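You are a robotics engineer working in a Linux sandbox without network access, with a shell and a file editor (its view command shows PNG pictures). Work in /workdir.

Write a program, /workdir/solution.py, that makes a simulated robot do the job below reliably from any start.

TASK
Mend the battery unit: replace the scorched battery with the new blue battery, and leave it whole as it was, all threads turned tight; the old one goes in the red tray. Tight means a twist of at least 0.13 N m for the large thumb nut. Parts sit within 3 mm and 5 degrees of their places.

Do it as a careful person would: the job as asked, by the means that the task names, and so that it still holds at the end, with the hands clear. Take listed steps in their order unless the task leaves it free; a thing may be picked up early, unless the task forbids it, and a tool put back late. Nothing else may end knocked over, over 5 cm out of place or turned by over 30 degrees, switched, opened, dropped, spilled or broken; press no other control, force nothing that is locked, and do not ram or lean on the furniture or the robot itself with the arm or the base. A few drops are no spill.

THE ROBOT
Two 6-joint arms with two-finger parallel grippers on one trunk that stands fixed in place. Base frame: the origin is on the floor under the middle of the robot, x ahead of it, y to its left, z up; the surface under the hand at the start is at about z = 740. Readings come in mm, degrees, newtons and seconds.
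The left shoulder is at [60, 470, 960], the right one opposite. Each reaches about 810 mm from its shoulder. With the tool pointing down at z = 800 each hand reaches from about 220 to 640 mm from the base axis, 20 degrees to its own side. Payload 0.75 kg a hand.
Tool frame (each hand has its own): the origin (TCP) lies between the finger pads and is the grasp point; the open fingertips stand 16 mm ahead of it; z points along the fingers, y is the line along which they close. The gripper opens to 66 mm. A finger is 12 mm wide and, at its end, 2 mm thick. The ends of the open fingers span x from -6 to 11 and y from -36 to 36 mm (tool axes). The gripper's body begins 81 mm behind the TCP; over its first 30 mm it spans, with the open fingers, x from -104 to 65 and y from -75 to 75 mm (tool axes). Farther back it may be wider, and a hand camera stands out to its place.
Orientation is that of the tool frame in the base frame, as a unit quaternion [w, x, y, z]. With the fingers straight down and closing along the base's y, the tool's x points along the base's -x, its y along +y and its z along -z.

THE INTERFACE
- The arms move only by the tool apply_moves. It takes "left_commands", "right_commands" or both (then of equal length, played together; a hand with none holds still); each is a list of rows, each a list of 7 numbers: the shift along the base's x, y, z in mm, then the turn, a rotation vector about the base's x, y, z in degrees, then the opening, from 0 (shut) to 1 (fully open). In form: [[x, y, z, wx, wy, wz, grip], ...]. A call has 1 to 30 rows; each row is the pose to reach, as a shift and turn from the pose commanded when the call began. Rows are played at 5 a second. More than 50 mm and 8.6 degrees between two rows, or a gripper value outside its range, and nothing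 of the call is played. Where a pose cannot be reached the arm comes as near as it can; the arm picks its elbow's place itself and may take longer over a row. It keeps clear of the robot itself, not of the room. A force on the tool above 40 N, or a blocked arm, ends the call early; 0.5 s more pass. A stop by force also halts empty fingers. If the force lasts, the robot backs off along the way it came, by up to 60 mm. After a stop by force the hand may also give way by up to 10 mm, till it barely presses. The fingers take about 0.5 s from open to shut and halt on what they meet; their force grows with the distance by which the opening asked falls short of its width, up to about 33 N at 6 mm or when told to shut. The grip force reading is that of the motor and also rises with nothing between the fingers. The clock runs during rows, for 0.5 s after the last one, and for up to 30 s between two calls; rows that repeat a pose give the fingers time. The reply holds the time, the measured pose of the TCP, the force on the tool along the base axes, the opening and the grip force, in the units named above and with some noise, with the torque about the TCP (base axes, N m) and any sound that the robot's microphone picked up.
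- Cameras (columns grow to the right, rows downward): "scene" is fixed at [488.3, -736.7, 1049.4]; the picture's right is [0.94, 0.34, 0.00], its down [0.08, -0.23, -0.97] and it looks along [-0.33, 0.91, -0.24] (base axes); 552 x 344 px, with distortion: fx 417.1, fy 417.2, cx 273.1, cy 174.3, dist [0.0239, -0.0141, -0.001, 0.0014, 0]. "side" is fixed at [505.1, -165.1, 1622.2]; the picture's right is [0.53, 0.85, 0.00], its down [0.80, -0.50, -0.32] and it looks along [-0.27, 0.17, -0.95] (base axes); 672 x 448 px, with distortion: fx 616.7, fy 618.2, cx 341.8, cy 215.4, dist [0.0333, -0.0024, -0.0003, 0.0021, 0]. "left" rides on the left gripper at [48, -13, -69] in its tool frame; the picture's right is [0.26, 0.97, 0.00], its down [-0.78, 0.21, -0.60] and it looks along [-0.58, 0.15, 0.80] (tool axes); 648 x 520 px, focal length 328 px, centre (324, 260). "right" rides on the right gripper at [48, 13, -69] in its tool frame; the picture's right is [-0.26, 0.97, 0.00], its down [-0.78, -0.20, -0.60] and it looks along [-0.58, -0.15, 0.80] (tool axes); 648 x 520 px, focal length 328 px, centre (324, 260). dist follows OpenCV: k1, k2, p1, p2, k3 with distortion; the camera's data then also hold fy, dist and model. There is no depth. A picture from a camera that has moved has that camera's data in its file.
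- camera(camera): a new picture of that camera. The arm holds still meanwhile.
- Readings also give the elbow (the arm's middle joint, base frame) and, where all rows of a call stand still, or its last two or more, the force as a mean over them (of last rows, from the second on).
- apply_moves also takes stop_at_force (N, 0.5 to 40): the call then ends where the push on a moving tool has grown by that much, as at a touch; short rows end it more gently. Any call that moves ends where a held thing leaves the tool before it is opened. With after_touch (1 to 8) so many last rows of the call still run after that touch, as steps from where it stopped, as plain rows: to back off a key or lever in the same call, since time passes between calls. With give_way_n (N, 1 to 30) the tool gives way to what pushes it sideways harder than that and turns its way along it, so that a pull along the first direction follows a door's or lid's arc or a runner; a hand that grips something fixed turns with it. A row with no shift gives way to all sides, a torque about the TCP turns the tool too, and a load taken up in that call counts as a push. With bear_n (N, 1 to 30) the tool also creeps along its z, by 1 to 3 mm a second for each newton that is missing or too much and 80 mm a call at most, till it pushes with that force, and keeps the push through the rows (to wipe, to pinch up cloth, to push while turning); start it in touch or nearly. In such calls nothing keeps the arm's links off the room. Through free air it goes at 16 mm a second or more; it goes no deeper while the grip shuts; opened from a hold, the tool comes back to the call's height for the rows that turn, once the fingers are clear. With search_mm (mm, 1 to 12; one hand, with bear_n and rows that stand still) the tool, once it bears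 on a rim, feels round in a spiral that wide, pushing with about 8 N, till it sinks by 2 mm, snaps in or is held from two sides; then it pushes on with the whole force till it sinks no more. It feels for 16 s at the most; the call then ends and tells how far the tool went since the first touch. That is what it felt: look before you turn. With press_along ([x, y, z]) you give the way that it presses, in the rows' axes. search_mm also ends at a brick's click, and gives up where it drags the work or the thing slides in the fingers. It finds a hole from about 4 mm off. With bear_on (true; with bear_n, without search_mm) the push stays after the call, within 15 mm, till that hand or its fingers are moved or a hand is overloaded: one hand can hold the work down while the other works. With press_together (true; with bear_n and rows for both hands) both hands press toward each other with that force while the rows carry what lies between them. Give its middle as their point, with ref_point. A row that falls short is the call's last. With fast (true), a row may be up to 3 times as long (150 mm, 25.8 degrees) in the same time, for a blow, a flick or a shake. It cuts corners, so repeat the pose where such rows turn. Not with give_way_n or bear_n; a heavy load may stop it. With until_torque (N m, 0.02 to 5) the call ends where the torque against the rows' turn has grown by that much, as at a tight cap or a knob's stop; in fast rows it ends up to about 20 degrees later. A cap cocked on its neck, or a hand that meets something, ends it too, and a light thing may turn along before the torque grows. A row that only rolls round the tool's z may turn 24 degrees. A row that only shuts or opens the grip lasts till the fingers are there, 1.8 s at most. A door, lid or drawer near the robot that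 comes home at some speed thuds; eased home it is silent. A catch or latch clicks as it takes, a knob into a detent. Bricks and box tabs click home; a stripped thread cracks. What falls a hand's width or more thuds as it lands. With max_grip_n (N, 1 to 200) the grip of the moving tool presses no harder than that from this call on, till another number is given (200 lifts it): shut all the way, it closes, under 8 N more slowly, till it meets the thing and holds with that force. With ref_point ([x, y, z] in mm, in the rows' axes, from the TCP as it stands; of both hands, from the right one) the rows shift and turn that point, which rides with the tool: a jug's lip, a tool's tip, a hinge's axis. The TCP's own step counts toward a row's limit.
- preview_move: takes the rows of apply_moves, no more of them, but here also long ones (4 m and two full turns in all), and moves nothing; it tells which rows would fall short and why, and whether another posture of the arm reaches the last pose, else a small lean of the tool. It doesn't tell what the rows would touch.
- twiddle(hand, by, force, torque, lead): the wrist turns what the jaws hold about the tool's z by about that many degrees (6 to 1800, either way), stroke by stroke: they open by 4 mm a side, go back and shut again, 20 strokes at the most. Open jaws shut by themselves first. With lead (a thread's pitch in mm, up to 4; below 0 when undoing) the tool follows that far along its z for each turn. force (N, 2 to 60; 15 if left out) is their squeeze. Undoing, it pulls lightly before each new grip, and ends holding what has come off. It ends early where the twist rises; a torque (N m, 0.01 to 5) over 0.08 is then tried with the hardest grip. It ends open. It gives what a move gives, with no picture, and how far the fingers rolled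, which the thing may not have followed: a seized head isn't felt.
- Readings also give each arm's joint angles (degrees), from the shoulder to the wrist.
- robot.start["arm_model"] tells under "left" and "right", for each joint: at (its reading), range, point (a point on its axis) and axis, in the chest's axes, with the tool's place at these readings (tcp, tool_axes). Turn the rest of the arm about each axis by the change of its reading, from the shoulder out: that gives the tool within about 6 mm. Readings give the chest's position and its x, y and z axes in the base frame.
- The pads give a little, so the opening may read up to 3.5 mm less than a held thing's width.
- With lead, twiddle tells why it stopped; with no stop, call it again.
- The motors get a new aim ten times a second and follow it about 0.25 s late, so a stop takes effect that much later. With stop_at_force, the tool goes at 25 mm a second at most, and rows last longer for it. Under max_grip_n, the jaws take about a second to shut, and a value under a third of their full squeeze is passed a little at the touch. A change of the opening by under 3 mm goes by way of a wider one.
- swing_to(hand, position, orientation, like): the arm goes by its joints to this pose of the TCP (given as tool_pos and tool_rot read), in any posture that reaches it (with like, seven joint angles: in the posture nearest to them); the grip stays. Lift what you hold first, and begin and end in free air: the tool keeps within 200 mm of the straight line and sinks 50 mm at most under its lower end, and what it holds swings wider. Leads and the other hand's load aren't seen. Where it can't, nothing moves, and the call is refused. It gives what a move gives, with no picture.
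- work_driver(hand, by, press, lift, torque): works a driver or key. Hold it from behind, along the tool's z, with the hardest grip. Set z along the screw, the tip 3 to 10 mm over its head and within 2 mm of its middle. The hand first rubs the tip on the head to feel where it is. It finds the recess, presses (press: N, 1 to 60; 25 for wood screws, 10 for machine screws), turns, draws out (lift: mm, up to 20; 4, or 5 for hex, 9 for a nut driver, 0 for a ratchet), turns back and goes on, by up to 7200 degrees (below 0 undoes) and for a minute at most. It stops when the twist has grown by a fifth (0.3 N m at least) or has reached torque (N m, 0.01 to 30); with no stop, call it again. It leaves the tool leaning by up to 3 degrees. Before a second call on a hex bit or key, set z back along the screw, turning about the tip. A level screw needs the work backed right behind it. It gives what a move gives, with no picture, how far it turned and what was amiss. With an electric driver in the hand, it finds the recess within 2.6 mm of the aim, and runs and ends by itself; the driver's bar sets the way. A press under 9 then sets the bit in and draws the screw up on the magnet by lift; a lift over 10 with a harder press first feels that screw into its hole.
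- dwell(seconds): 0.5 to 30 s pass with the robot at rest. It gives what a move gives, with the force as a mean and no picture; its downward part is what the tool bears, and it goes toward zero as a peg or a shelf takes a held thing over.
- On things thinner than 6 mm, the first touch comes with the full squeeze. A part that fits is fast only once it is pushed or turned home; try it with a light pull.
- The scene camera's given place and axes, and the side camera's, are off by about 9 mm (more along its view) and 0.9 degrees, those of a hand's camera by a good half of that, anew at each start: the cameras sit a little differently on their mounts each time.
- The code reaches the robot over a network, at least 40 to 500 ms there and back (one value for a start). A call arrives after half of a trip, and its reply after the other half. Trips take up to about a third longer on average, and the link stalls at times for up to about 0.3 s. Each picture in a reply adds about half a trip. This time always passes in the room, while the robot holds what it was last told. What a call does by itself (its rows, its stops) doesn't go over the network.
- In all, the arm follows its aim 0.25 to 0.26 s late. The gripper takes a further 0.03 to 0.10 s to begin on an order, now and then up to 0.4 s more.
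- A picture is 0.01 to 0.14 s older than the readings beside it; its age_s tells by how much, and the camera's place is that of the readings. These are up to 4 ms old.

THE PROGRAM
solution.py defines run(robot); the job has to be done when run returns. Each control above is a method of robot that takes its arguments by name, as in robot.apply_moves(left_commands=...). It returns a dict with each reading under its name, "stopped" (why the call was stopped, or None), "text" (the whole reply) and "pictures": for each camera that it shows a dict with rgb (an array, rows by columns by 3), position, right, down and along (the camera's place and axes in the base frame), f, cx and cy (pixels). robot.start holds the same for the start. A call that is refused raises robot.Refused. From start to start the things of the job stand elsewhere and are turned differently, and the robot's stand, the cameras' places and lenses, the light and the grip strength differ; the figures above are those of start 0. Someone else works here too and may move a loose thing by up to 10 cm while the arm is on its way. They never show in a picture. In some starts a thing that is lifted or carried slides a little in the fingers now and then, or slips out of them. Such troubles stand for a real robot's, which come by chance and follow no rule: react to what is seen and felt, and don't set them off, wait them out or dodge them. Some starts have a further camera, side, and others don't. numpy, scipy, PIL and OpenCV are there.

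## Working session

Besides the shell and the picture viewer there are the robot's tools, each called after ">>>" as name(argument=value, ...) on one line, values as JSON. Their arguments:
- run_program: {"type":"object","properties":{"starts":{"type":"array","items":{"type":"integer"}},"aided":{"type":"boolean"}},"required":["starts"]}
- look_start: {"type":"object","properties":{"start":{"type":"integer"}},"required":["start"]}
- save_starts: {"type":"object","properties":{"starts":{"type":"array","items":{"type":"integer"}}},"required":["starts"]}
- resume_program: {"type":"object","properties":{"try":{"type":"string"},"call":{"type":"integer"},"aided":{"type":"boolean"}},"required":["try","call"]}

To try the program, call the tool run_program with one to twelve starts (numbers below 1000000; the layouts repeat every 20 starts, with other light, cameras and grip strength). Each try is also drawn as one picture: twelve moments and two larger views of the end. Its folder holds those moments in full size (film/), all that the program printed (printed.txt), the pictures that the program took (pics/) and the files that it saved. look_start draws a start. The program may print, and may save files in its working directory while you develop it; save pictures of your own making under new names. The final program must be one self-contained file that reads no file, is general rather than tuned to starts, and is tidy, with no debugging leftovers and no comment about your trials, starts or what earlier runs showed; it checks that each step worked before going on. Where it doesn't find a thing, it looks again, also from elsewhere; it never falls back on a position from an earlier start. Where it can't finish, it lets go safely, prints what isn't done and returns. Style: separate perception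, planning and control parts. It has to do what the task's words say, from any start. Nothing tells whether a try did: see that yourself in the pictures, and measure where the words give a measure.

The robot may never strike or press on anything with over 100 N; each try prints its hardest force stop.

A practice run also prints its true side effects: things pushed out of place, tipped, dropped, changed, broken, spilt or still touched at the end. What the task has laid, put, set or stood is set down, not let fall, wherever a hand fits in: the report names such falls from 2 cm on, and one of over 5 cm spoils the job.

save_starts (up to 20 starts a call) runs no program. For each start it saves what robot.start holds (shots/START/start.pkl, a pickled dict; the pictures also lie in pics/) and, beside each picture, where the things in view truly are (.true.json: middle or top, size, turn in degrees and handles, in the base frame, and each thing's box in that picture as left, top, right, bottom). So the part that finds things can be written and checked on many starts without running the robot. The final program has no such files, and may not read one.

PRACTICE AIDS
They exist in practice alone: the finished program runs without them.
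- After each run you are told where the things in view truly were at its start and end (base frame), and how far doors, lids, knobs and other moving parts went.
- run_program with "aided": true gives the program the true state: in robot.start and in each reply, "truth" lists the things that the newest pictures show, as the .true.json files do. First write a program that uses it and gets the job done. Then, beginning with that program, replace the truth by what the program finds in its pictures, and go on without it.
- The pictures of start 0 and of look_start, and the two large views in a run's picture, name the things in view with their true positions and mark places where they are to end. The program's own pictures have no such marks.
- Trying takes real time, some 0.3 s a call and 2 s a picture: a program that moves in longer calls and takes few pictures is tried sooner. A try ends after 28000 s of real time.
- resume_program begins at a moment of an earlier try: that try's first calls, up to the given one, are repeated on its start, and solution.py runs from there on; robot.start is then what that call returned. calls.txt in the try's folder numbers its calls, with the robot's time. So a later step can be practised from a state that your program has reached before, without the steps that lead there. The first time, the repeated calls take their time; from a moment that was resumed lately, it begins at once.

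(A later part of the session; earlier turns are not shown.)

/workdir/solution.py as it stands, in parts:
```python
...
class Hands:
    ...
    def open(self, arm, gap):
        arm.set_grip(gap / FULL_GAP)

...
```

```bash
cd /workdir; cat src/k_arm.py src/m_thread.py
```

```text
# ======================================================================================
# Control: the arms
# ======================================================================================

class Kinematics:
    """The six moving joints of one arm."""

    def __init__(self, start, side):
        model = start["arm_model"][side]
        chest = pose(start["chest position"], np.array(start["chest axes"], float).T)
        self.moving = [i for i, (low, high) in enumerate(model["range"]) if high > low]
        self.home = np.array(model["at"], float)[self.moving]
        self.limits = np.array(model["range"], float)[self.moving]
        self.points = carry(chest, np.array(model["point"])[self.moving])
        self.axes = unit(np.array(model["axis"])[self.moving] @ chest[:3, :3].T)
        self.tool = chest @ pose(model["tcp"], Rotation.from_matrix(np.array(model["tool_axes"]).T).as_matrix())
        self.shoulder = self.points[1]
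        self.span = length(self.points[2] - self.points[1]) + length(self.points[4] - self.points[2])
        self.hand_length = length(self.tool[:3, 3] - self.points[4])

    def forward(self, joints):
        """The tool's pose, and its motion per degree of each joint."""
        link, axes, points = np.eye(4), [], []
        for axis, point, angle in zip(self.axes, self.points, joints - self.home):
            axes.append(link[:3, :3] @ axis)
            points.append(carry(link, point))
            rotation = turn(axis * angle)
            link = link @ pose(point - rotation @ point, rotation)
        tool = link @ self.tool
        axes = np.array(axes)
        return tool, np.r_[np.radians(np.cross(axes, tool[:3, 3] - points)).T, axes.T]

    def solve(self, tool, joints):
        """Joint angles near the given ones for the tool's pose, or as near it as they get."""
        scale = np.array([1, 1, 1, 3, 3, 3.0])
        for _ in range(40):
            reached, jacobian = self.forward(joints)
            a = jacobian * scale[:, None]
            step = np.linalg.solve(a.T @ a + 0.02 * np.eye(6), a.T @ (motion(reached, tool) * scale))
            joints = joints + step * min(1.0, 15 / max(np.abs(step).max(), 1e-9))
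            joints[2] = max(joints[2], 8.0)
            if np.abs(step).max() < 0.005:
                break
        return joints


class Rig:
    """The link to the robot; keeps the newest readings."""

    def __init__(self, robot):
        self.robot, self.readings = robot, robot.start

    def call(self, control, **arguments):
        reply = getattr(self.robot, control)(**arguments)
        if "left_tool_pos" in reply:
            self.readings = reply
        return reply


class Arm:
    """One arm.  Each joint sags and trails its aim by its friction, so the aim is led by that much."""

    TRAIL = np.array([0.11, 0.88, 0.22, 0.09, 0.09, 0.05])
    SAG = np.array([0.0, -1.5, -0.45, 0.0, 0.0, 0.0])
    SCATTER = np.array([0.08, 0.12, 0.14, 0.08, 0.1, 0.1])
    MOUNTS = {"left": pose((48.5, -12.5, -67.9), turn((-31.2, -23.95, 72.45))),
              "right": pose((48.5, 12.5, -70.3), turn((-25.75, -33.35, 100.82)))}

    def __init__(self, rig, side):
        self.rig, self.side = rig, side
        self.kinematics = Kinematics(rig.robot.start, side)
        self.mount = self.MOUNTS[side]    # the camera in the tool frame
        self.error = np.zeros(15)         # of the readings, as the Registration has it
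        self.sag = self.SAG.copy()
        self.lead = -np.sign(self.SAG) * self.TRAIL
        self.aim = self.joints + self.sag + self.lead
        self.grip = 1.0

    def reading(self, name):
        return self.rig.readings[f"{self.side}_{name}"]

    @property
    def joints(self):
        return np.array(self.reading("joint angles"), float)[self.kinematics.moving]

    @property
    def gap(self):
        return float(self.reading("finger_gap"))

    @property
    def place(self):
        return np.array(self.reading("tool_pos"), float)

    def true_pose(self, joints, place):
        """The tool's pose that goes with these readings."""
        offsets, foot, passing = np.split(self.error, (6, 9))
        forward = self.kinematics.forward
        return moved(pose(place - forward(joints)[0][:3, 3] + foot) @ forward(joints + offsets)[0], passing)

    @property
    def tool(self):
        return self.true_pose(self.joints, self.place)

    @property
    def roll_sense(self):
        """+1 where the last joint turns the tool anticlockwise, seen from above."""
        return np.sign(self.kinematics.forward(self.joints)[1][5, 5])

    @property
    def roll_angle(self):
        return self.roll_sense * self.joints[5]

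    @property
    def roll_trail(self):
        """How far the last joint's aim lies ahead of it, anticlockwise."""
        return self.roll_sense * (self.aim - self.joints)[5]

    def _stretch(self, tools):
        """From the shoulder to the wrist, for any number of tool poses."""
        k = self.kinematics
        return tools[..., :3, 3] - self.error[6:9] - k.hand_length * tools[..., :3, 2] - k.shoulder

    def spare_reach(self, tools):
        """How much farther the arm could stretch."""
        return self.kinematics.span - np.linalg.norm(self._stretch(tools), axis=-1)

    def roll_at(self, tools):
        """About the roll_angle that goes with tool poses that point down."""
        stretch = self._stretch(tools)
        facing = np.arctan2(-tools[..., 1, 0], -tools[..., 0, 0])
        return wrap(np.degrees(facing - np.arctan2(stretch[..., 1], stretch[..., 0])))

    def within_reach(self, tool, spare=12.0):
        """The pose, drawn level toward the shoulder as far as need be."""
        stretch = self._stretch(tool)
        excess = length(stretch[:2]) - np.sqrt((self.kinematics.span - spare) ** 2 - stretch[2] ** 2)
        return pose((*(-max(excess, 0.0) * unit(stretch[:2])), 0.0)) @ tool

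    def _spaced(self, aims):
        """The aims, with more put in wherever a step is longer than a row may be."""
        spaced, forward = [], self.kinematics.forward
        for before, aim in zip([self.aim] + aims, aims):
            step = motion(forward(before)[0], forward(aim)[0])
            turning = 8.0 if np.abs(aim - before)[:5].max() > 0.01 else 23.0
            count = int(max(length(step[:3]) / 46, length(step[3:]) / turning)) + 1
            spaced += list(np.linspace(before, aim, count + 1)[1:])
        return spaced

    def _play(self, aims, **options):
        """Send joint aims as rows; returns why a call was stopped or fell short, or None."""
        slack, aims = self.aim - self.joints - self.lead, self._spaced(aims)
        for first in range(0, len(aims), 30):
            origin, part = self.kinematics.forward(self.aim)[0], aims[first:first + 30]
            rows = [[*motion(origin, self.kinematics.forward(aim)[0]).tolist(), self.grip] for aim in part]
            reply = self.rig.call("apply_moves", **{f"{self.side}_commands": rows}, **options)
            stopped = reply["stopped"] or next((name for name in reply if "out of reach" in name), None)
            self.aim = part[-1]
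            if stopped:
                self.aim, self.lead = self.joints + self.sag, np.zeros(6)
                return stopped
        self.lead = np.clip(self.aim - self.joints - slack, -self.TRAIL, self.TRAIL)
        return None

    def _led(self, path):
        """Aims that make the joints follow the path, and each joint's lead at its end."""
        aims, lead, before = [], self.lead, self.joints
        for joints in path:
            change = joints - before
            going = np.abs(change) > 0.06
            lead = np.where(going, np.sign(change) * self.TRAIL, lead)
            before = np.where(going, joints, before)
            aims.append(before + self.sag + lead)
        return aims, lead

    def posture(self, target):
        """Joint angles with which the tool truly has the target pose; the wrist keeps its way of bending."""
        k, start = self.kinematics, self.joints + self.error[:6]
        target = moved(k.forward(start)[0], motion(self.tool, target))
        joints = k.solve(target, start)
        if joints[4] < 0:
            joints = k.solve(target, joints * (1, 1, 1, 1, -1, 1) + (0, 0, 0, 180, 0, 180))
        return wrap(joints - self.error[:6])

    def _path(self, targets, stride):
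        """Joint angles along straight lines through the targets, slowing down at the end."""
        k, start, path = self.kinematics, self.joints, []
        for target in targets:
            end = self.posture(target)
            first, last = k.forward(start)[0][:3, 3], k.forward(end)[0][:3, 3]
            turning = max(np.abs(end - start)[3:].max(), *(length(k.forward(joints)[1][3:] @ (end - start))
                                                           for joints in (start, end)))
            count = int(max(length(last - first) / stride, turning / 6)) + 1
            finish = (0.5, 0.15, 0.0) if target is targets[-1] else (0.0,)
            for share in np.r_[np.arange(1, count), count - np.array(finish)] / count:
                between = start + share * (end - start)
                path.append(k.solve(pose(first + share * (last - first), k.forward(between)[0][:3, :3]), between))
            start = end
        return path

    def swing(self, position):
        """Go to a pose in free air by the robot's own means, which makes the commanded pose known."""
        self.rig.call("swing_to", hand=self.side, position=position.tolist(),
                      orientation=[0.0, 0.0, 1.0, 0.0], like=self.reading("joint angles"))
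        self.aim = self.kinematics.solve(hand_pose(position), self.joints)
        self.lead = np.clip(self.aim - self.joints - self.sag, -self.TRAIL, self.TRAIL)

    def travel(self, *targets, stride=25.0, wait=3, touching=False):
        """Move in straight lines; returns why the move was stopped, or None."""
        start = self.joints
        aims, lead = self._led(self._path(targets, stride))
        stopped = self._play(aims + aims[-1:] * wait)
        if not stopped:
            went = np.abs(self.joints - start) > 0.4
            self.lead = np.where(went, lead, self.lead)
            if wait >= 3 and not touching:
                self.sag += 0.25 * went * np.clip(self.aim - self.joints - self.lead - self.sag, -1, 1)
        return stopped

    def _trim(self, miss, tolerance):
        """The change of those joints that are worth moving for this miss."""
        jacobian = self.kinematics.forward(self.joints)[1] / tolerance[:, None]
        miss, best, change = miss / tolerance, np.inf, np.zeros(6)
        for bits in range(1, 64):
            choice = np.flatnonzero([bits >> j & 1 for j in range(6)])
            columns = jacobian[:, choice]
            step = np.linalg.solve(columns.T @ columns + 0.5 * np.eye(len(choice)), columns.T @ miss)
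            cost = (np.sum((miss - columns @ step) ** 2) + 0.5 * step @ step
                    + np.sum((columns * self.SCATTER[choice]) ** 2))
            if cost < best:
                best, change = cost, np.zeros(6)
                change[choice] = step
        return change

    def settle(self, target, tolerance, tries=8):
        """Close in on the target in steps that fall a little short."""
        tolerance = np.array(tolerance, float)
        for _ in range(tries):
            miss = motion(self.tool, target)
            if np.abs(miss / tolerance).max() < 1:
                return True
            start, change = self.joints, self._trim(miss, tolerance)
            way = np.sign(change)
            pulling = way * np.maximum(self.lead * way, 0.8 * self.TRAIL) + 0.7 * change
            resting = np.clip(self.lead, -0.7 * self.TRAIL, 0.7 * self.TRAIL)
            self._play([self.aim - self.lead + np.where(way != 0, pulling, resting)] * 5)
            self.lead = np.where((self.joints - start) * way > 0.15, way * self.TRAIL, self.lead)
        return np.abs(motion(self.tool, target) / tolerance).max() < 1

    def set_grip(self, opening, **options):
        self.grip = float(np.clip(opening, 0.0, 1.0))
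        return self._play([self.aim], **options)

    def roll(self, angle, stride=22.0, wait=1, **options):
        """Turn the last joint alone, anticlockwise seen from above."""
        count = int(abs(angle) / stride) + 1
        step = np.eye(6)[5] * self.roll_sense * angle / count
        return self._play([self.aim + step * min(n + 1, count) for n in range(count + wait)], **options)

    def _bearing(self, shift):
        """The aim with which the tool would rest this far from where it is held now."""
        k = self.kinematics
        return k.solve(pose(shift) @ k.forward(self.joints)[0], self.joints) + self.sag

    def bear(self, depth):
        """Let the arm go slack but for a downward push, as if it were to sink so deep."""
        return self._play([self._bearing((0, 0, -depth))] * 3)

    def pull(self, height):
        """Pull straight up with the big joints alone, so that a thing that stays isn't dragged aside."""
        lifting = self.kinematics.forward(self.joints)[1][2] * (0, 1, 1, 0, 0, 0)
        change = height * lifting / (lifting @ lifting) + np.sign(lifting) * self.TRAIL
        return self._play([self.joints + self.sag + share * change for share in (0.5, 0.75, 1, 1, 1)])


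class NutTurner:
    """Turns the thumb nut in strokes of the wrist's last joint, with a look before each new grip."""

    SWEEP = 165.0                  # the joint goes this far to either side
    FREE = THREAD_LENGTH - 0.5     # height above its seat at which the nut rests loose on the stud
    STIFFNESS = 0.17               # N m for each degree by which it trails its aim
    FRICTION = 0.07                # N m that the joint itself takes
    SNUG, FAIR, TIGHT = 0.07, 0.17, 0.25

    def __init__(self, hands):
        self.hands, self.scene, self.nut = hands, hands.scene, hands.scene.nut
        self.thread_left = 0.0     # the nut surely has this far to go to its seat

    def _arm(self):
        return max(self.hands.arms, key=lambda arm: arm.spare_reach(hand_pose(self.nut.pose[:3, 3])))

    def _tool(self, arm, roll, height):
        """The tool so high over the nut's middle, with the last joint at this angle."""
        place = self.nut.pose[:3, 3] + (0, 0, height)
        return hand_pose(place, roll - arm.roll_at(hand_pose(place)))

    def _come_over(self, arm, roll):
        arm.grip = self.hands.planner.grip(self.nut).opening / FULL_GAP
        self.hands.approach(arm, self._tool(arm, 0.9 * roll, 65))
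        self.hands.look(arm, self.scene.case)
        self.hands.move(arm, self._tool(arm, 0.9 * roll, 28), stride=12)
        arm.roll(roll - arm.roll_angle)

    def _upright(self, arm, height):
        return hand_pose(self.nut.pose[:3, 3] + (0, 0, height), yaw_of(arm.tool) + 180)

    def _rise(self, arm):
        """How high the nut stands above its seat."""
        rise = self.scene.measure_nut(self.hands.look(arm, self.scene.case))
        note('rise', rise)  #dbg
        if rise is None:
            self.nut.lose()
            self.nut.mounted = False
            raise Trouble("the thumb nut isn't on the stud")
        return rise

    def _grip(self, arm):
        """Take hold of the nut and bear on it lightly; returns how the last joint trails in free air."""
        target = self._upright(arm, 13.5)
        self.hands.press(arm, target, stride=5)
        arm.settle(target, (1.2, 1, 2, 1.2, 1.2, 5), 4)
        note('grip', motion(target, arm.tool)[:3])  #dbg
        slack = arm.roll_trail
        arm.set_grip(0, max_grip_n=200)
        if abs(arm.gap - self.hands.planner.grip(self.nut).width) > 4.5:
            raise Trouble("the fingers have missed the thumb nut")
        arm.bear(2)
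        return slack

    def _draw_back(self, arm, roll):
        """Let go, and turn the hand back above the nut."""
        self.hands.open(arm, self.hands.planner.grip(self.nut).opening)
        self.hands.move(arm, self._upright(arm, 26), stride=8, wait=1)
        arm.roll(roll - arm.roll_angle)

    def _comes_off(self, arm):
        """Pull lightly on the gripped nut; tells whether it leaves the unit."""
        before = arm.tool[2, 3]
        arm.pull(7.0)
        note('pull', arm.tool[2, 3] - before)  #dbg
        if arm.tool[2, 3] - before > 3:
            self.scene.track(self.hands.picture(arm), self.scene.case)
            note('pull seen', arm.tool[2, 3] - before)  #dbg
            if arm.tool[2, 3] - before > 3:
                return True
        arm.bear(1)
        return False

    def unscrew(self):
        """Ends with the nut in the hand."""
        arm = self._arm()
        self._come_over(arm, -self.SWEEP)
        undone = self._rise(arm)
        for _ in range(14):
            self._grip(arm)
            start = arm.roll_angle
            arm.roll(self.SWEEP - start)
            undone += THREAD_PITCH * (arm.roll_angle - start) / 360
            over = arm.tool[2, 3] - self.scene.seat(self.nut)[2, 3] - self.FREE
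            if undone > THREAD_LENGTH - 0.1 and self._comes_off(arm):
                self.nut.put(level_pose(*arm.tool[:2, 3], arm.tool[2, 3] - over))
                self.nut.attach(arm)
                return self.hands.lift(arm)
            self._draw_back(arm, -self.SWEEP)
            undone = max(undone, self._rise(arm) - 0.3)
        raise Trouble("the thumb nut doesn't come off")

    def start(self, arm):
        """Set the held nut on the stud and give it its first turn."""
        hands, nut = self.hands, self.nut
        entry = STUD_TOP + BENCH - (self.scene.seat(nut)[2, 3] - NUT_HALF_HEIGHT)
        for aside in hands.ASIDE:
            tool = self.scene.seat(nut) @ inverse(nut.in_hand)
            yaw = self.SWEEP - 8 - arm.roll_at(tool)
            hands.line_up(arm, yaw, entry, aside)
            hands.press(arm, hands.over_seat(nut, yaw, self.FREE - 3.5, aside))
            arm.bear(4)
            note('on stud', self.scene.off_seat(nut, nut.pose)[0])  #dbg
            arm.roll(-self.SWEEP - arm.roll_angle)
            hands.check_hold(arm)
            if not self._comes_off(arm):
                self.thread_left = THREAD_LENGTH - THREAD_PITCH
                nut.put(raised(self.scene.seat(nut), self.thread_left), mounted=True)
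                return self._draw_back(arm, self.SWEEP)
            hands.lift(arm)
        raise Trouble("the thumb nut doesn't take the thread")

    def _feel_home(self, arm, slack):
        """Turn on in short steps to the end of the stroke; returns the twist once the nut is tight.
        The twist has to show both in the torque and in how far the last joint trails.  Fingers that
        slip over the flutes for long at a fair twist can give no more."""
        last, best, slipping = 0.0, 0.0, 0.0
        while arm.roll_angle > 10 - self.SWEEP:
            step = 6.0 if last > self.SNUG or best > self.FAIR else 15.0
            if arm.roll(-step, wait=1):
                if best > self.FAIR:
                    return best
                raise Trouble("the wrist was stopped while it turned the thumb nut")
            now = min(self.STIFFNESS * (slack - arm.roll_trail) - self.FRICTION, arm.reading("ft_torque")[2])
            note('twist %.0f %.2f' % (arm.roll_angle, now), arm.reading('ft_torque')[2], arm.gap) if now > 0.06 or last > 0.06 else 0  #dbg
            last, best = now, max(best, (now + last) / 2)
            slipping += step * (best > self.FAIR)
            if best > self.TIGHT or now > 1.5 * self.TIGHT or slipping > 60:
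                arm.roll(now / self.STIFFNESS)
                return max(best, now)
        return None

    def tighten(self):
        """Run the nut down and turn it tight; returns the twist."""
        arm = self._arm()
        if length(arm.tool[:3, 3] - self.nut.pose[:3, 3]) > 40 or arm.roll_angle < self.SWEEP - 10:
            self._come_over(arm, self.SWEEP)
        for _ in range(16):
            far = min(self.thread_left, self._rise(arm) - 1.2) > 1.3
            self.thread_left -= THREAD_PITCH
            slack = self._grip(arm)
            if far:
                arm.roll(-self.SWEEP - arm.roll_angle)
            else:
                twist = self._feel_home(arm, slack)
                if twist:
                    self._draw_back(arm, arm.roll_angle)
                    if self._rise(arm) < 2.5:
                        return twist
                    raise Trouble("the thumb nut is stuck above the bar")
            self._draw_back(arm, self.SWEEP)
        raise Trouble("the thumb nut doesn't come tight")
```

```bash
cd /workdir; cat src/a_geometry.py src/b_shapes.py src/d_fit.py; cat tools/build.py; ls tools tests; ls runs 2>/dev/null | tail -3; ls
```

```text
"""Mend the battery unit: take off the thumb nut and the clamp bar, swap the scorched battery
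for the new one, then put the bar back and turn the nut tight.

Lengths are in mm and angles in degrees; a pose is a 4 x 4 matrix.  The arms are soft and their
readings are some degrees off, so every grasp and every fit is aimed with the hand's own camera.
"""
from collections import namedtuple
from functools import cached_property

import cv2
import numpy as np
from scipy.spatial import ConvexHull
from scipy.spatial.transform import Rotation


# ======================================================================================
# Geometry
# ======================================================================================

def turn(vector):
    """Rotation matrix of a rotation vector."""
    return cv2.Rodrigues(np.radians(np.array(vector, float)))[0]


def turn_vector(matrix):
    return Rotation.from_matrix(matrix[:3, :3]).as_rotvec(degrees=True)


def pose(position=(0, 0, 0), rotation=np.eye(3)):
    result = np.eye(4)
    result[:3, :3], result[:3, 3] = rotation, position
    return result


def level_pose(x, y, z, yaw=0.0):
    return pose((x, y, z), turn((0, 0, yaw)))


def hand_pose(position, yaw=0.0):
    """The tool pointing straight down; at yaw 0 it closes along y with its camera toward -x."""
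    return pose(position, turn((0, 0, yaw)) @ np.diag([-1.0, 1.0, -1.0]))


def inverse(p):
    return np.linalg.inv(p)


def carry(p, points):
    """Points of the frame p, in the frame that p is given in."""
    return np.asarray(points, float) @ p[:3, :3].T + p[:3, 3]


def nudged(p, step):
    """The pose after a shift and a turn (six numbers) along its own axes."""
    return p @ pose(step[:3], turn(step[3:]))


def offset(start, end):
    """The step that takes start to end by nudged()."""
    between = inverse(start) @ end
    return np.r_[between[:3, 3], turn_vector(between)]


def moved(p, step):
    """The pose after a shift and a turn about its origin along the outer axes."""
    return pose(p[:3, 3] + step[:3], turn(step[3:]) @ p[:3, :3])


def motion(start, end):
    """The step that takes start to end by moved()."""
    return np.r_[end[:3, 3] - start[:3, 3], turn_vector(end[:3, :3] @ start[:3, :3].T)]


def raised(p, height):
    return pose((0, 0, height)) @ p


def yaw_of(p):
    return np.degrees(np.arctan2(p[1, 0], p[0, 0]))


def tilt_of(p):
    """Angle between the frame's z and the vertical line."""
    return np.degrees(np.arccos(min(1.0, abs(p[2, 2]))))


def unit(vectors):
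    vectors = np.asarray(vectors, float)
    return vectors / np.maximum(np.linalg.norm(vectors, axis=-1, keepdims=True), 1e-9)


def length(vector):
    return float(np.linalg.norm(vector))


def wrap(angle, period=360.0):
    return (angle + period / 2) % period - period / 2


def ramp(values, start, end):
    """0 at start and before it, 1 at end and beyond it."""
    return np.clip((values - start) / (end - start), 0, 1)


def plan_grid(centre, half, step, z):
    """Level points around the centre: rows along x, columns along y."""
    xs, ys = (centre[k] + np.arange(-(half[k] // step), half[k] // step + 1) * step for k in (0, 1))
    return np.stack([*np.meshgrid(xs, ys, indexing="ij"), np.full((len(xs), len(ys)), z)], -1)


def outside(p, points, half, rounding=0.0):
    """Seen from above, how far the points lie outside a rounded rectangle in the frame p."""
    local = np.abs((points[..., :2] - p[:2, 3]) @ turn((0, 0, yaw_of(p)))[:2, :2]) - half[:2] + rounding
    x, y = local[..., 0], local[..., 1]
    return np.hypot(np.maximum(x, 0), np.maximum(y, 0)) + np.minimum(np.maximum(x, y), 0) - rounding


# ======================================================================================
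# What the parts and the hands measure
# ======================================================================================

BENCH = 740.0

# The case's frame lies on the bench under the stud, y along the bar.
CASE_HALF = np.array([50.05, 76.15, 11.8])
CASE_ROUNDING = 1.6
DECK = 23.6
CASE_SCREW = np.array([44.0, 70.0, 24.5])
POCKET_Y = 34.0
POCKET_HALF = np.array([34.8, 19.3])
POCKET_FLOOR = 14.0
STUD_TOP, STUD_RADIUS = 50.0, 3.0
PIN_Y, PIN_TOP, PIN_RADIUS = 66.0, 41.0, 2.0

# The frames of the loose parts lie in their middles.
BATTERY_HALF = np.array([34.0, 18.5, 9.5])
BATTERY_ROUNDING = 6.1
LABEL_HALF = np.array([25.2, 11.1])
BAR_HALF = np.array([14.0, 74.0, 5.0])
BAR_HOLE, BAR_END_HOLE = 3.5, 2.85
NUT_RADIUS, NUT_RIM, NUT_HALF_HEIGHT, NUT_HOLE = 12.0, 11.7, 6.0, 3.0
COLLAR_RADIUS, COLLAR_TOP = 6.2, -2.0    # under the nut's fluted head
THREAD_PITCH, THREAD_LENGTH = 0.8, 5.0
TRAY_HALF = np.array([62.5, 52.5, 13.0])
TRAY_WALL = 4.0

# A finger's tip in the tool frame, and how the finger widens behind it, per mm.
TIP_Z, TIP_X, TIP_THICKNESS = 16.0, (-1.17, 8.56), 2.17
FLARE_X, FLARE_INNER, FLARE_OUTER = (-0.36, 0.205), 0.1, 0.432
FULL_GAP = 66.0

# The lowest corners of the hand's camera and body in the tool frame, and the robot's own platform.
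HAND_CORNERS = np.array([(80, -25, -55), (80, 25, -55), (50, 0, -55), (55, -60, -81), (55, 60, -81),
                         (0, -75, -81), (0, 75, -81), (-60, -60, -81), (-60, 60, -81),
                         (-104, -30, -81), (-104, 30, -81), (-75, 0, -81)], float)
PLATFORM_FRONT, PLATFORM_TOP = 170.0, 835.0


class Solid:
    """A convex body, given by its faces; it hides what lies behind it."""

    def __init__(self, normals, distances):
        self.normals, self.distances = unit(normals), np.array(distances, float)

    @staticmethod
    def box(half):
        return Solid(np.r_[np.eye(3), -np.eye(3)], np.r_[half, half])

    @staticmethod
    def disc(radius, low, high):
        rim = ring_outline(np.zeros(3), 1.0, "dark", count=12).out
        return Solid(np.r_[rim, [(0, 0, 1), (0, 0, -1)]], [radius] * 12 + [high, -low])

    @staticmethod
    def hull(points):
        faces = ConvexHull(points).equations
        return Solid(faces[:, :3], -faces[:, 3])

    def placed(self, p):
        normals = self.normals @ p[:3, :3].T
        return Solid(normals, self.distances + normals @ p[:3, 3])

    def hides(self, eye, points, margin=0.8):
        room = self.distances + margin - self.normals @ eye
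        rate = (points - eye) @ self.normals.T
        crossing = room / np.where(np.abs(rate) < 1e-9, 1e-9, rate)
        enters = np.where(rate < 0, crossing, 0.0).max(1)
        leaves = np.where(rate >= 0, crossing, 1.0).min(1)
        return np.maximum(enters, 0.0) < np.minimum(leaves, 1.0)


def in_sight(outline, eye, solids):
    seen = np.ones(len(outline), bool)
    for solid in solids:
        seen &= ~solid.hides(eye, outline.points)
    return outline[seen]


# What align() finds.  step: how the pivot has to be nudged; spread: the covariance of that step;
# support: the share of the visible outline that lies on edges; points: how many of its points do;
# surprise: by how many standard deviations the step exceeds what was expected.
Fit = namedtuple("Fit", "step spread support points surprise")


def align(view, camera, outline_from, pivot, doubt, reaches, start=np.zeros(6)):
    """Move a model until its outline lies on the picture's edges.

    outline_from(shift) gives the visible outline of the model when moved by shift.  The model moves
    and turns about the pivot; doubt is the covariance of that step.  Edges are sought ever more
    closely, by the reaches in pixels."""
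    prior = np.linalg.inv(doubt)
    step, to_camera = start, inverse(camera)
    for reach in reaches:
        frame = nudged(pivot, step)
        outline = outline_from(frame @ inverse(pivot)).placed(to_camera)
        outline = outline[(outline.points[:, 2] > 20) & view.contains(view.project(outline.points), 4)]
        if len(outline) < 5:
            return Fit(np.zeros(6), doubt, 0.0, 0, 0.0)
        pixels, normals = image_normals(view, outline)
        distance, clarity = find_edges(view, pixels, normals, outline.tone, reach)
        targets = pixels + distance[:, None] * normals
        local = carry(inverse(to_camera @ frame), outline.points)

        def misses(trial):
            seen = view.project(carry(to_camera @ nudged(pivot, trial), local))
            return ((seen - targets) * normals).sum(1)

        miss = misses(step)
        slope = np.stack([(misses(step + 0.01 * e) - miss) / 0.01 for e in np.eye(6)], 1)
        for scale in np.geomspace(reach, max(0.6, reach / 4), 5):
            weight = 0.5 * clarity * outline.trust / (1 + (miss / scale) ** 2) ** 2
            information = slope.T @ (slope * weight[:, None]) + prior
            step = step - np.linalg.solve(information, slope.T @ (weight * miss) + prior @ step)
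            miss = misses(step)
    on_edge = (np.abs(miss) < 1.2) & (clarity > 0.3)
    return Fit(step, np.linalg.inv(information), float(outline.trust @ on_edge / outline.trust.sum()),
               int(on_edge.sum()), float(np.sqrt(step @ prior @ step)))


def likely_steps(view, camera, outline, pivot, span, count=3):
    """Try an outline all over a span (across, up and round) of the pivot; returns the steps that
    lay it best on the picture's edges."""
    to_camera = inverse(camera)
    seen = outline.placed(to_camera)
    outline = outline[(seen.points[:, 2] > 20) & view.contains(view.project(seen.points), -30)]
    outline = outline[::len(outline) // 150 + 1]
    if len(outline) < 10:
        return []
    seen, local = outline.placed(to_camera), carry(inverse(pivot), outline.points)
    normals = image_normals(view, seen)[1]
    size = 4.5 * np.median(seen.points[:, 2]) / view.focal[0]
    across, up, round_ = (np.arange(-count, count + 1) * size * stride for count, stride
                          in zip(np.minimum(span // (size * np.array([1, 2.5, 1.4])), (15, 2, 5)), (1, 2.5, 1.4)))
    slides = np.stack(np.meshgrid(across, across, [0.0]), -1).reshape(-1, 3)
    trials = np.array([(0, 0, z, 0, 0, yaw) for z in up for yaw in round_])
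    scores = np.zeros((len(trials), len(slides)))
    for k, trial in enumerate(trials):
        pixels = view.project(carry(to_camera @ pivot, carry(nudged(np.eye(4), trial), local) + slides[:, None]))
        inner, outer = (view.sample(pixels + side * normals, view.smooth) for side in (-3.5, 3.5))
        contrast = fall_in_tone(inner - outer, outline.tone) / (np.maximum(inner, outer).max(2) + 0.3)
        scores[k] = (np.clip(contrast / 0.2, -0.5, 1) * view.contains(pixels)) @ outline.trust
    steps = []
    for _ in range(count):
        k, s = np.unravel_index(scores.argmax(), scores.shape)
        steps.append(trials[k] + np.r_[slides[s], 0, 0, 0])
        scores[:, np.linalg.norm(slides - slides[s], axis=1) < 3 * size] = -np.inf
    return steps


def merit(fit):
    return fit.points * fit.support - fit.surprise ** 2


def best_fit(view, camera, outline_from, pivot, doubt):
    """align() from where the model is expected and, unless that fits well, from other likely starts."""
    fits = [align(view, camera, outline_from, pivot, doubt, (10, 6, 4, 3, 2))]
    if fits[0].support < 0.85:
        deviation = np.sqrt(np.diag(doubt))
        span = 3 * np.array([deviation[:2].max() + 1, deviation[2], deviation[5]])
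        fits += [align(view, camera, outline_from, pivot, doubt, (6, 4, 3, 2), step)
                 for step in likely_steps(view, camera, outline_from(np.eye(4)), pivot, span)]
    return max(fits, key=merit)


def best_overlay(view, outline, middle, reach):
    """Slide an outline, given in the camera's frame around a middle point, over the picture's grain.
    Returns the best score within the reach, and the direction in which the middle lies then."""
    scale, centre = view.focal[0] / max(middle[2], 20.0), view.project(middle)
    if len(outline) < 10:
        return 0.0, middle
    pixels, normals = image_normals(view, outline)
    x, y = normals.T
    wanted = np.where(outline.tone.any(1)[:, None], np.c_[0 * normals, normals], np.c_[x * x - y * y, 2 * x * y, 0 * normals])
    cells = np.rint(pixels - centre).astype(int)
    size, reach = np.abs(cells).max(), int(reach * scale)
    kernel = np.zeros((2 * size + 1, 2 * size + 1, 4), np.float32)
    np.add.at(kernel, (cells[:, 1] + size, cells[:, 0] + size), wanted * outline.trust[:, None])
    around = np.stack(np.meshgrid(*2 * [np.arange(-size - reach, size + reach + 1)]), -1) + np.rint(centre)
    patch = view.sample(around, view.grain) * view.contains(around)[..., None]
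    _, score, _, place = cv2.minMaxLoc(cv2.matchTemplate(patch, kernel, cv2.TM_CCORR))
    return score, view.rays(np.rint(centre) + place - reach)[0]
"""build.py [test file]: solution.py = src + debug helpers (+ test);  build.py final: src alone, without #dbg"""
import sys,glob,re
s=''.join(open(f).read() for f in sorted(glob.glob('/workdir/src/*.py')))
if sys.argv[1:]==['final']:
    s=''.join(l for l in s.splitlines(True) if '#dbg' not in l)
else:
    s+='\n\n'+open('/workdir/tests/debug.py').read()
    if sys.argv[1:]: s+='\n\n'+open(sys.argv[1]).read()
    s+='''

_run=run
def run(robot):
    import sys; sys.path.insert(0,'/workdir/tools')
    from rec import Rec
    np.set_printoptions(precision=2,suppress=True,linewidth=200)
    r=Rec(robot)
    try: _run(r)
    finally: r.save(); open('notes.txt','w').write('\\n'.join(NOTES)+'\\n')
'''
open('/workdir/solution.py','w').write(s)
tests:
common.py
debug.py
drop.py
drop_t.py
res.py
s1.py
s2.py
s3.py
survey.py
t1.py
t2.py
t3.py
t4.py
t5.py
t6.py
t7.py
t8.py
t9.py

tools:
__pycache__
afterstop.py
at.py
build.py
crop.py
dev.py
drift.py
drop.sh
ds.py
e2.py
ed.py
fingers0.py
fingers1.py
geo1.py
geo2.py
kin.py
last.sh
lead.py
mont.py
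ne.py
nh.py
nsweep.py
nt.py
nutset.py
nv.py
ortho.py
ov.py
rec.py
refilter.py
res.sh
sh.sh
slips.py
sysid.py
sysid2.py
sysid3.py
sysid4.py
t1.py
t2.py
t3.py
torq.py
tr.py
truecmd.py
truth.py
041_start18
041_start6
041_start8
pics
runs
shots
solution.py
src
start0
tests
tools
view
```

```bash
cd /workdir; cp -r src /tmp/src_041; python3 tools/build.py final; python3 -m pyflakes solution.py 2>/dev/null; python3 -c "import ast;ast.parse(open('solution.py').read())"; grep -n "note(\|snapshot" solution.py; cat tests/debug.py; cat tools/res.sh tools/drop.sh tools/sh.sh tools/last.sh; cat src/c_view.py
```

```text
import pickle,builtins
NOTES=[]
def _fmt(a):
    if isinstance(a,(float,np.floating)): return '%.2f'%a
    if isinstance(a,tuple): return '('+' '.join(map(_fmt,a))+')'
    return str(a)
def note(*a): NOTES.append(' '.join(map(_fmt,a)))
def print(*a): note('!!',*a); builtins.print(*a)
_PK=('lying','rest','known','mounted','perched','in_hand','sits_well'); _AK=('mount','error','sag','lead','aim','grip')
def snapshot(job):
    r=job.hands.rig.robot; h=job.hands
    S=dict(start={k:v for k,v in getattr(job,'first',r.start).items() if k!='pictures'},arms=[{k:getattr(a,k) for k in _AK} for a in job.arms],
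        parts=[({k:getattr(p,k) for k in _PK},p.holder and p.holder.side) for p in job.scene.parts],bare=h.bench.bare,clutter=h.bench.clutter,
        resting=[a.side for a in h.resting],calibrated=[a.side for a in h.calibrated],surveyed=h.surveyed,cov=job.scene.registration.covariance)
    pickle.dump(S,open('snap_%d.pkl'%(len(r.log)-1),'wb'))
def restore(robot,f):
    S=pickle.load(open(f,'rb')); now=robot.start; robot.start=S['start']; job=Job(robot); job.first=S['start']; h=job.hands; h.rig.readings=now
    A={a.side:a for a in job.arms}
    for a,d in zip(job.arms,S['arms']): a.__dict__.update(d)
    for p,(d,s) in zip(job.scene.parts,S['parts']): p.__dict__.update(d); p.holder=A.get(s)
    h.bench.bare,h.bench.clutter,h.surveyed=S['bare'],S['clutter'],S['surveyed']; h.resting={A[s] for s in S['resting']}; h.calibrated={A[s] for s in S['calibrated']}
    h.bench.front=h.bench.grid[np.argmax(h.bench.bare.mean(1)>0.3*h.bench.bare.mean(1).max()),0,0]
    job.scene.registration.covariance=S['cov']; job.scene.registration.looked_from={a:a.tool for a in job.arms}
    return job
#!/bin/bash
# res.sh RUN CALL FIRST LAST: build a program that takes the job up from a snapshot, steps FIRST..LAST
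cat > /workdir/tests/res.py <<X
def run(robot):
    job=restore(robot,'/workdir/runs/$1/snap_$2.pkl')
    for name,step in [('again',lambda:(job.free_hands(),job.find_again()))]+job.steps[$3:$4+1]:
        if not job.attempt(name,step): break
X
cd /workdir; python3 tools/build.py tests/res.py
#!/bin/bash
# drop.sh RUN CALL PART SEED MODES
sed "s/@RUN/$1/;s/@CALL/$2/;s/@PART/$3/g;s/@SEED/$4/g;s/@MODES/$5/" /workdir/tests/drop_t.py > /workdir/tests/drop.py
cd /workdir; python3 tools/build.py tests/drop.py
#!/bin/bash
# sh.sh run [pattern]: short notes
grep -v "^    fit\|^look\|candidate\|^grip\|^mount\|nut z" /workdir/runs/$1/notes.txt | cut -c1-170 | awk '{ if ($1=="rise"||$1=="twist") {printf "%s;", $0; n=1} else {if(n)print ""; n=0; print} }' | sed 's/;rise/;/g; s/;twist/;/g'
#!/bin/bash
cd /workdir/tools; R=$(ls ../runs | tail -1); echo $R; ./sh.sh $R | grep -v "^at \|^in hand\|^inspect\|^lookout\|^==\|^down" | sed 's/array//g; s/thumb nut/nut/' | cut -c1-150


# ======================================================================================
# Perception: pictures and outlines
# ======================================================================================

# Colour mixes in which a surface stands out from what lies around it.
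TONES = {
    "yellow": (0.5, 0.5, -1.0),
    "blue": (-0.7, -0.3, 1.0),
    "brown": (0.1, 1.9, -2.0),
    "red": (1.0, -0.5, -0.5),
    "dark": (-0.33, -0.34, -0.33),
    "light": (0.5, 0.5, 0.0),
    "metal": (0.0, 0.0, 0.0),    # mirrors what is around it: any step in colour counts
}
HUES = {"yellow": (49, 9), "blue": (215, 20), "brown": (29, 12), "red": (0, 11)}    # middle, half width


class View:
    """One picture, white-balanced on the bench, with its lens."""

    def __init__(self, picture):
        rgb = np.ascontiguousarray(picture["rgb"], dtype=np.float32)
        self.rgb = rgb / self._white(rgb)
        self.height, self.width = rgb.shape[:2]
        self.focal = np.array([picture["f"], picture.get("fy", picture["f"])], float)
        self.centre = np.array([picture["cx"], picture["cy"]], float) - 0.5
        self.distortion = np.array(picture.get("dist", np.zeros(5)), float)
        axes = np.array([picture["right"], picture["down"], picture["along"]], float).T
        self.stated_pose = pose(picture["position"], Rotation.from_matrix(axes).as_matrix())

    @staticmethod
    def _white(rgb):
        pixels = rgb[::4, ::4].reshape(-1, 3)
        top, low = pixels.max(1), pixels.min(1)
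        pale = pixels[(low > 0.6 * top) & (top > 50)]
        if len(pale) < 200:
            return np.full(3, 200.0, np.float32)
        brightness = pale.sum(1)
        return pale[brightness >= np.percentile(brightness, 50)].mean(0)

    @cached_property
    def smooth(self):
        return cv2.GaussianBlur(self.rgb, (0, 0), 1.5)

    @cached_property
    def colours(self):
        """For each name, how far each pixel is of that kind (0 to 1)."""
        hue, saturation, value = cv2.split(cv2.cvtColor(cv2.GaussianBlur(self.rgb, (0, 0), 0.8), cv2.COLOR_RGB2HSV))
        vivid = ramp(saturation, 0.22, 0.38) * ramp(value, 0.14, 0.24)
        maps = {name: vivid * ramp(np.abs(wrap(hue - middle)), half + 5, half) for name, (middle, half) in HUES.items()}
        level = cv2.GaussianBlur(np.log(value + 0.15), (0, 0), 0.8)
        edge = ramp(np.hypot(*np.gradient(level)), 0.015, 0.04)
        pale = ramp(value, 0.25, 0.4) * ramp(saturation, 0.32, 0.2)
        return dict(maps, vivid=vivid, dark=ramp(value, 0.8, 0.6) * (1 - vivid), edge=edge,
                    bare=pale * (1 - edge), labelled=np.maximum(pale, 0.8 * maps["blue"]))

    @cached_property
    def grain(self):
        """For each pixel, the way across the edges there: at twice its angle, which makes both sides of an
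        edge alike, and then toward the brighter side.  Both fade where the picture is plain."""
        def blur(image, width):
            return cv2.GaussianBlur(image, (0, 0), width)

        level = np.log(self.rgb.mean(2) + 0.15)
        down, across = np.gradient(blur(level, 0.8) - blur(level, 4.0))
        xx, xy, yy = blur(across * across, 1.0), blur(across * down, 1.0), blur(down * down, 1.0)
        energy = 0.4 * (xx + yy) + 0.6 * blur(xx + yy, 3.0) + max(2 * np.median(xx + yy), 1e-5)
        return np.dstack([(xx - yy) / energy, 2 * xy / energy, across / energy ** 0.5, down / energy ** 0.5])

    def project(self, points):
        """Pixels of points given in the camera's frame."""
        flat = points[..., :2] / np.maximum(points[..., 2:], 1.0)
        if self.distortion.any():
            k1, k2, p1, p2, k3 = self.distortion
            x, y = np.clip(flat[..., 0], -2, 2), np.clip(flat[..., 1], -2, 2)
            r2 = x * x + y * y
            radial = 1 + r2 * (k1 + r2 * (k2 + r2 * k3))
            flat = np.stack([x * radial + 2 * p1 * x * y + p2 * (r2 + 2 * x * x),
                             y * radial + 2 * p2 * x * y + p1 * (r2 + 2 * y * y)], -1)
        return flat * self.focal + self.centre

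    def rays(self, pixels):
        """Directions in the camera's frame of the given pixels."""
        flat = (np.asarray(pixels, float).reshape(-1, 2) - self.centre) / self.focal
        if self.distortion.any():
            flat = cv2.undistortPoints(flat[:, None], np.eye(3), self.distortion)[:, 0]
        return np.c_[flat, np.ones(len(flat))]

    def contains(self, pixels, margin=0.0):
        return ((pixels[..., 0] >= margin) & (pixels[..., 0] <= self.width - 1 - margin)
                & (pixels[..., 1] >= margin) & (pixels[..., 1] <= self.height - 1 - margin))

    def sample(self, pixels, image=None):
        """Colours at a rows x columns x 2 array of pixels."""
        return cv2.remap(self.rgb if image is None else image, pixels.astype(np.float32), None,
                         cv2.INTER_LINEAR, borderMode=cv2.BORDER_REPLICATE)


class Outline:
    """Points on the edges of a body: each with the edge's direction, the way out of the
    surface, the tone of that surface and how far the edge is trusted."""

    def __init__(self, points=(), along=(), out=(), tone=(0, 0, 0), trust=1.0):
        self.points = np.array(points, float).reshape(-1, 3)
        shape = self.points.shape
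        self.along = np.broadcast_to(np.reshape(along, (-1, 3)), shape)
        self.out = np.broadcast_to(np.reshape(out, (-1, 3)), shape)
        self.tone = np.broadcast_to(TONES[tone] if isinstance(tone, str) else tone, shape)
        self.trust = np.broadcast_to(trust, shape[:1])

    def __len__(self):
        return len(self.points)

    def __getitem__(self, chosen):
        return Outline(self.points[chosen], self.along[chosen], self.out[chosen],
                       self.tone[chosen], self.trust[chosen])

    def placed(self, p, trust=1.0):
        return Outline(carry(p, self.points), self.along @ p[:3, :3].T, self.out @ p[:3, :3].T,
                       self.tone, self.trust * trust)

    @staticmethod
    def joined(parts):
        parts = list(parts) + [Outline()]
        return Outline(*(np.concatenate([getattr(part, name) for part in parts])
                         for name in ("points", "along", "out", "tone", "trust")))


def line_outline(start, end, out, tone, trust=1.0, spacing=2.0):
    start, end = np.array(start, float), np.array(end, float)
    count = max(2, int(length(end - start) / spacing))
    share = (np.arange(count) + 0.5) / count
    return Outline(start + share[:, None] * (end - start), unit(end - start), out, tone, trust)


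def ring_outline(centre, radius, tone, trust=1.0, count=16):
    """A level circle whose inside has the tone."""
    angles = np.arange(count) * 2 * np.pi / count
    out = np.c_[np.cos(angles), np.sin(angles), np.zeros(count)]
    return Outline(centre + radius * out, np.cross((0, 0, 1), out), out, tone, trust)


def cylinder_outline(eye, radius, low, high, tone):
    """The edges of a cylinder around the z axis, as seen from the eye."""
    parts = []
    for z, facing in ((high, eye[2] > high), (low, eye[2] < low)):
        ring = ring_outline(np.array([0, 0, z]), radius, tone, count=int(4 * radius))
        parts.append(ring if facing else ring[ring.out @ eye > radius + 0.2 * abs(eye[2] - z)])
    if length(eye[:2]) > 0.6 * length(eye):
        for side in (-1, 1):
            out = turn((0, 0, side * np.degrees(np.arccos(radius / length(eye[:2]))))) @ unit(eye * (1, 1, 0))
            parts.append(line_outline(radius * out + (0, 0, low), radius * out + (0, 0, high), out, tone, spacing=1.2))
    return Outline.joined(parts)


def rectangle_outline(centre, half, tone, trust=1.0, corner=1.0):
    """A level rectangle whose inside has the tone."""
    parts = []
    for axis in (0, 1):
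        run = np.eye(3)[1 - axis] * (half[1 - axis] - corner)
        for sign in (-1, 1):
            out = np.eye(3)[axis] * sign
            middle = centre + out * half[axis]
            parts.append(line_outline(middle - run, middle + run, out, tone, trust))
    return Outline.joined(parts)


def box_outline(eye, half, rounding, tone, trust=1.0, foot_trust=1.0):
    """The contour of a box with rounded edges around the origin, as seen from the eye."""
    core = np.array(half, float) - rounding
    parts = []
    for axis in range(3):
        a, b = (axis + 1) % 3, (axis + 2) % 3
        run = np.eye(3)[axis] * max(core[axis] - 0.7, 0.5)
        for sign_a, sign_b in ((-1, -1), (-1, 1), (1, -1), (1, 1)):
            if (eye[a] * sign_a > half[a]) == (eye[b] * sign_b > half[b]):
                continue
            middle = np.zeros(3)
            middle[a], middle[b] = sign_a * core[a], sign_b * core[b]
            out = unit(np.cross(run, eye - middle))
            out *= np.sign(out @ middle)
            weight = trust * (foot_trust if middle[2] < 0 else 1.0)
            if weight > 0:
                edge = middle + rounding * out
                parts.append(line_outline(edge - run, edge + run, out, tone, weight))
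    return Outline.joined(parts)


def image_normals(view, outline):
    """Pixels of an outline given in the camera's frame, and its outward normals there."""
    pixels = view.project(outline.points)
    run = unit(view.project(outline.points + 0.2 * outline.along) - pixels)
    normals = np.c_[run[:, 1], -run[:, 0]]
    outward = view.project(outline.points + 0.2 * outline.out) - pixels
    return pixels, normals * np.sign((normals * outward).sum(1))[:, None]


def fall_in_tone(change, tones):
    """How much of each tone there is in a change of colour."""
    return np.where(tones.any(-1), (change * tones).sum(-1), 0.7 * np.linalg.norm(change, axis=-1))


def find_edges(view, pixels, normals, tones, reach):
    """Search across each edge for the step in tone.  Returns how many pixels farther out it
    lies and how clear it is (0 to 1)."""
    steps = np.arange(-reach - 2, reach + 2.01, 0.5)
    across = pixels[:, None] + normals[:, None] * steps[:, None]
    sideways = np.c_[-normals[:, 1], normals[:, 0]][:, None]
    colours = sum(view.sample(across + shift * sideways) for shift in (-1.0, 0.0, 1.0)) / 3
    smooth = cv2.GaussianBlur(colours, (7, 1), 1.2)
    fall = fall_in_tone(smooth[:, :-6] - smooth[:, 6:], tones[:, None])
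    brightness = np.maximum(colours[:, :-6].max(2), colours[:, 6:].max(2))
    steps = steps[3:-3]
    contrast = fall / (brightness + 0.3)
    best = np.argmax(contrast * np.exp(-0.5 * (steps / (0.9 * reach + 0.5)) ** 2), 1)
    rows = np.arange(len(best))
    for _ in range(3):
        best = np.clip(best, 1, len(steps) - 2)
        best += np.argmax(fall[rows[:, None], best[:, None] + (-1, 0, 1)], 1) - 1
    inside = (best > 0) & (best < len(steps) - 1)
    best = np.clip(best, 1, len(steps) - 2)
    before, peak, after = (fall[rows, best + k] for k in (-1, 0, 1))
    fine = np.clip(0.5 * (after - before) / np.maximum(2 * peak - before - after, 1e-6), -1, 1)
    clarity = np.clip((contrast[rows, best] - 0.035) / 0.12, 0, 1) * inside
    return steps[best] + 0.5 * fine, clarity
```

>>> run_program(starts=[21])

```text
start 21: the program ran to its end; ended at 424 s after 213 calls; force stops 9, the hardest at 44 N; side effects: bu case was pushed out of place; bu bar is still touched; picture: runs/042_start21/film.png
truly, at the start (base frame, mm): blue battery middle [415.0, 44.0, 763.0], turned -90.0 degrees; blue battery middle [421.0, 207.0, 749.0], turned -166.0 degrees; yellow clamp bar middle [415.0, 10.0, 778.0], turned -90.0 degrees; large thumb nut middle [415.0, 10.0, 789.0], turned -90.0 degrees; scorched battery middle [415.0, -24.0, 763.0], turned -90.0 degrees; red tray top [360.0, -160.0, 744.0], turned -110.0 degrees; red tray middle [360.0, -160.0, 753.0], turned -110.0 degrees; insulating tape middle [545.0, 90.0, 749.0], turned -90.0 degrees; tester's TEST key middle [575.0, 357.0, 764.0], slid to -0.0 (shut 0.0, open 2.0); cell tester's contact clip middle [565.0, 383.0, 770.0], turned to -0.0 degrees (shut 0.0, open 100.0); battery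 unit case middle [415.0, 10.0, 765.0], turned -90.0 degrees; steel parts dish middle [620.0, 200.0, 761.0], turned -90.0 degrees; cell tester middle [595.0, 380.0, 754.0], turned -96.0 degrees; red plug middle [451.0, -360.0, 746.0], turned -90.0 degrees; red lead middle [365.0, -410.0, 743.0]; rechargeable cell middle [588.0, 475.0, 742.0], turned -66.0 degrees
truly, at the end (base frame, mm): blue battery middle [359.0, 202.0, 768.0], turned -88.0 degrees; blue battery middle [477.0, 231.0, 749.0], turned -140.0 degrees; yellow clamp bar middle [362.0, 168.0, 786.0], turned -88.0 degrees; large thumb nut middle [363.0, 168.0, 798.0], turned -64.0 degrees; scorched battery middle [361.0, 134.0, 768.0], turned -88.0 degrees; red tray top [360.0, -160.0, 744.0], turned -110.0 degrees; battery unit case middle [360.0, 167.0, 769.0], turned -88.0 degrees; insulating tape middle [545.0, 90.0, 749.0], turned -90.0 degrees; steel parts dish middle [620.0, 200.0, 761.0], turned -90.0 degrees; red lead middle [365.0, -410.0, 743.0]; tester's TEST key middle [575.0, 357.0, 764.0], slid to -0.0 (shut 0.0, open 2.0); red plug middle [451.0, -360.0, 746.0], turned -90.0 degrees; cell tester's contact clip middle [565.0, 383.0, 770.0], turned to -0.0 degrees (shut 0.0, open 100.0); red tray middle [360.0, -160.0, 753.0], turned -110.0 degrees; red plug middle [451.0, -460.0, 746.0], turned -90.0 degrees; cell tester middle [595.0, 380.0, 754.0], turned -96.0 degrees
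truly, parts that move: tester's TEST key slides from 0 (shut) to 2 (open) mm: -0 at the start, -0 to -0 on the way, -0 at the end; cell tester's contact clip turns from 0 (shut) to 100 (open) degrees: -0 at the start, -0 to -0 on the way, -0 at the end
Trying to take off the thumb nut: the thumb nut has slipped out of the fingers.
Trying to take off the thumb nut: the thumb nut has slipped out of the fingers.
Trying to take off the clamp bar: the case isn't where it was.
Trying to take off the clamp bar: the left arm was stopped (stopped in row 8 (left hand): the force on the tool passed its limit at 40 N (the readings are from after the stop); the commanded pose is now the measured one).
Trying to take off the clamp bar: the left arm was stopped (stopped in row 5 (left hand): the force on the tool passed its limit at 40 N (the readings are from after the stop); the commanded pose is now the measured one).
Trying to take off the clamp bar: the left arm was stopped (stopped in row 9 (left hand): the force on the tool passed its limit at 44 N (the readings are from after the stop); the commanded pose is now the measured one).
Trying to take off the clamp bar: the left arm was stopped (stopped in row 6 (left hand): the force on the tool passed its limit at 40 N (the readings are from after the stop); the commanded pose is now the measured one).
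Trying to take off the clamp bar: the left arm was stopped (stopped in row 3 (left hand): the force on the tool passed its limit at 40 N (the readings are from after the stop); the commanded pose is now the measured one).
Trying to take off the clamp bar: the left arm was stopped (stopped in row 5 (left hand): the force on the tool passed its limit at 40 N (the readings are from after the stop); the commanded pose is now the measured one).
Trying to take off the clamp bar: the left arm was stopped (stopped in row 5 (left hand): the force on the tool passed its limit at 40 N (the readings are from after the stop); the commanded pose is now the measured one).
Trying to take off the clamp bar: the left arm was stopped (stopped in row 4 (left hand): the force on the tool passed its limit at 40 N (the readings are from after the stop); the commanded pose is now the measured one).
Could not draw the hands back: the left arm was stopped (stopped in row 4 (left hand): the force on the tool passed its limit at 40 N (the readings are from after the stop); the commanded pose is now the measured one).
Not done: take off the clamp bar; lay the scorched battery in the tray; put in the new battery; put on the clamp bar; put on the thumb nut; turn the thumb nut tight.
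```

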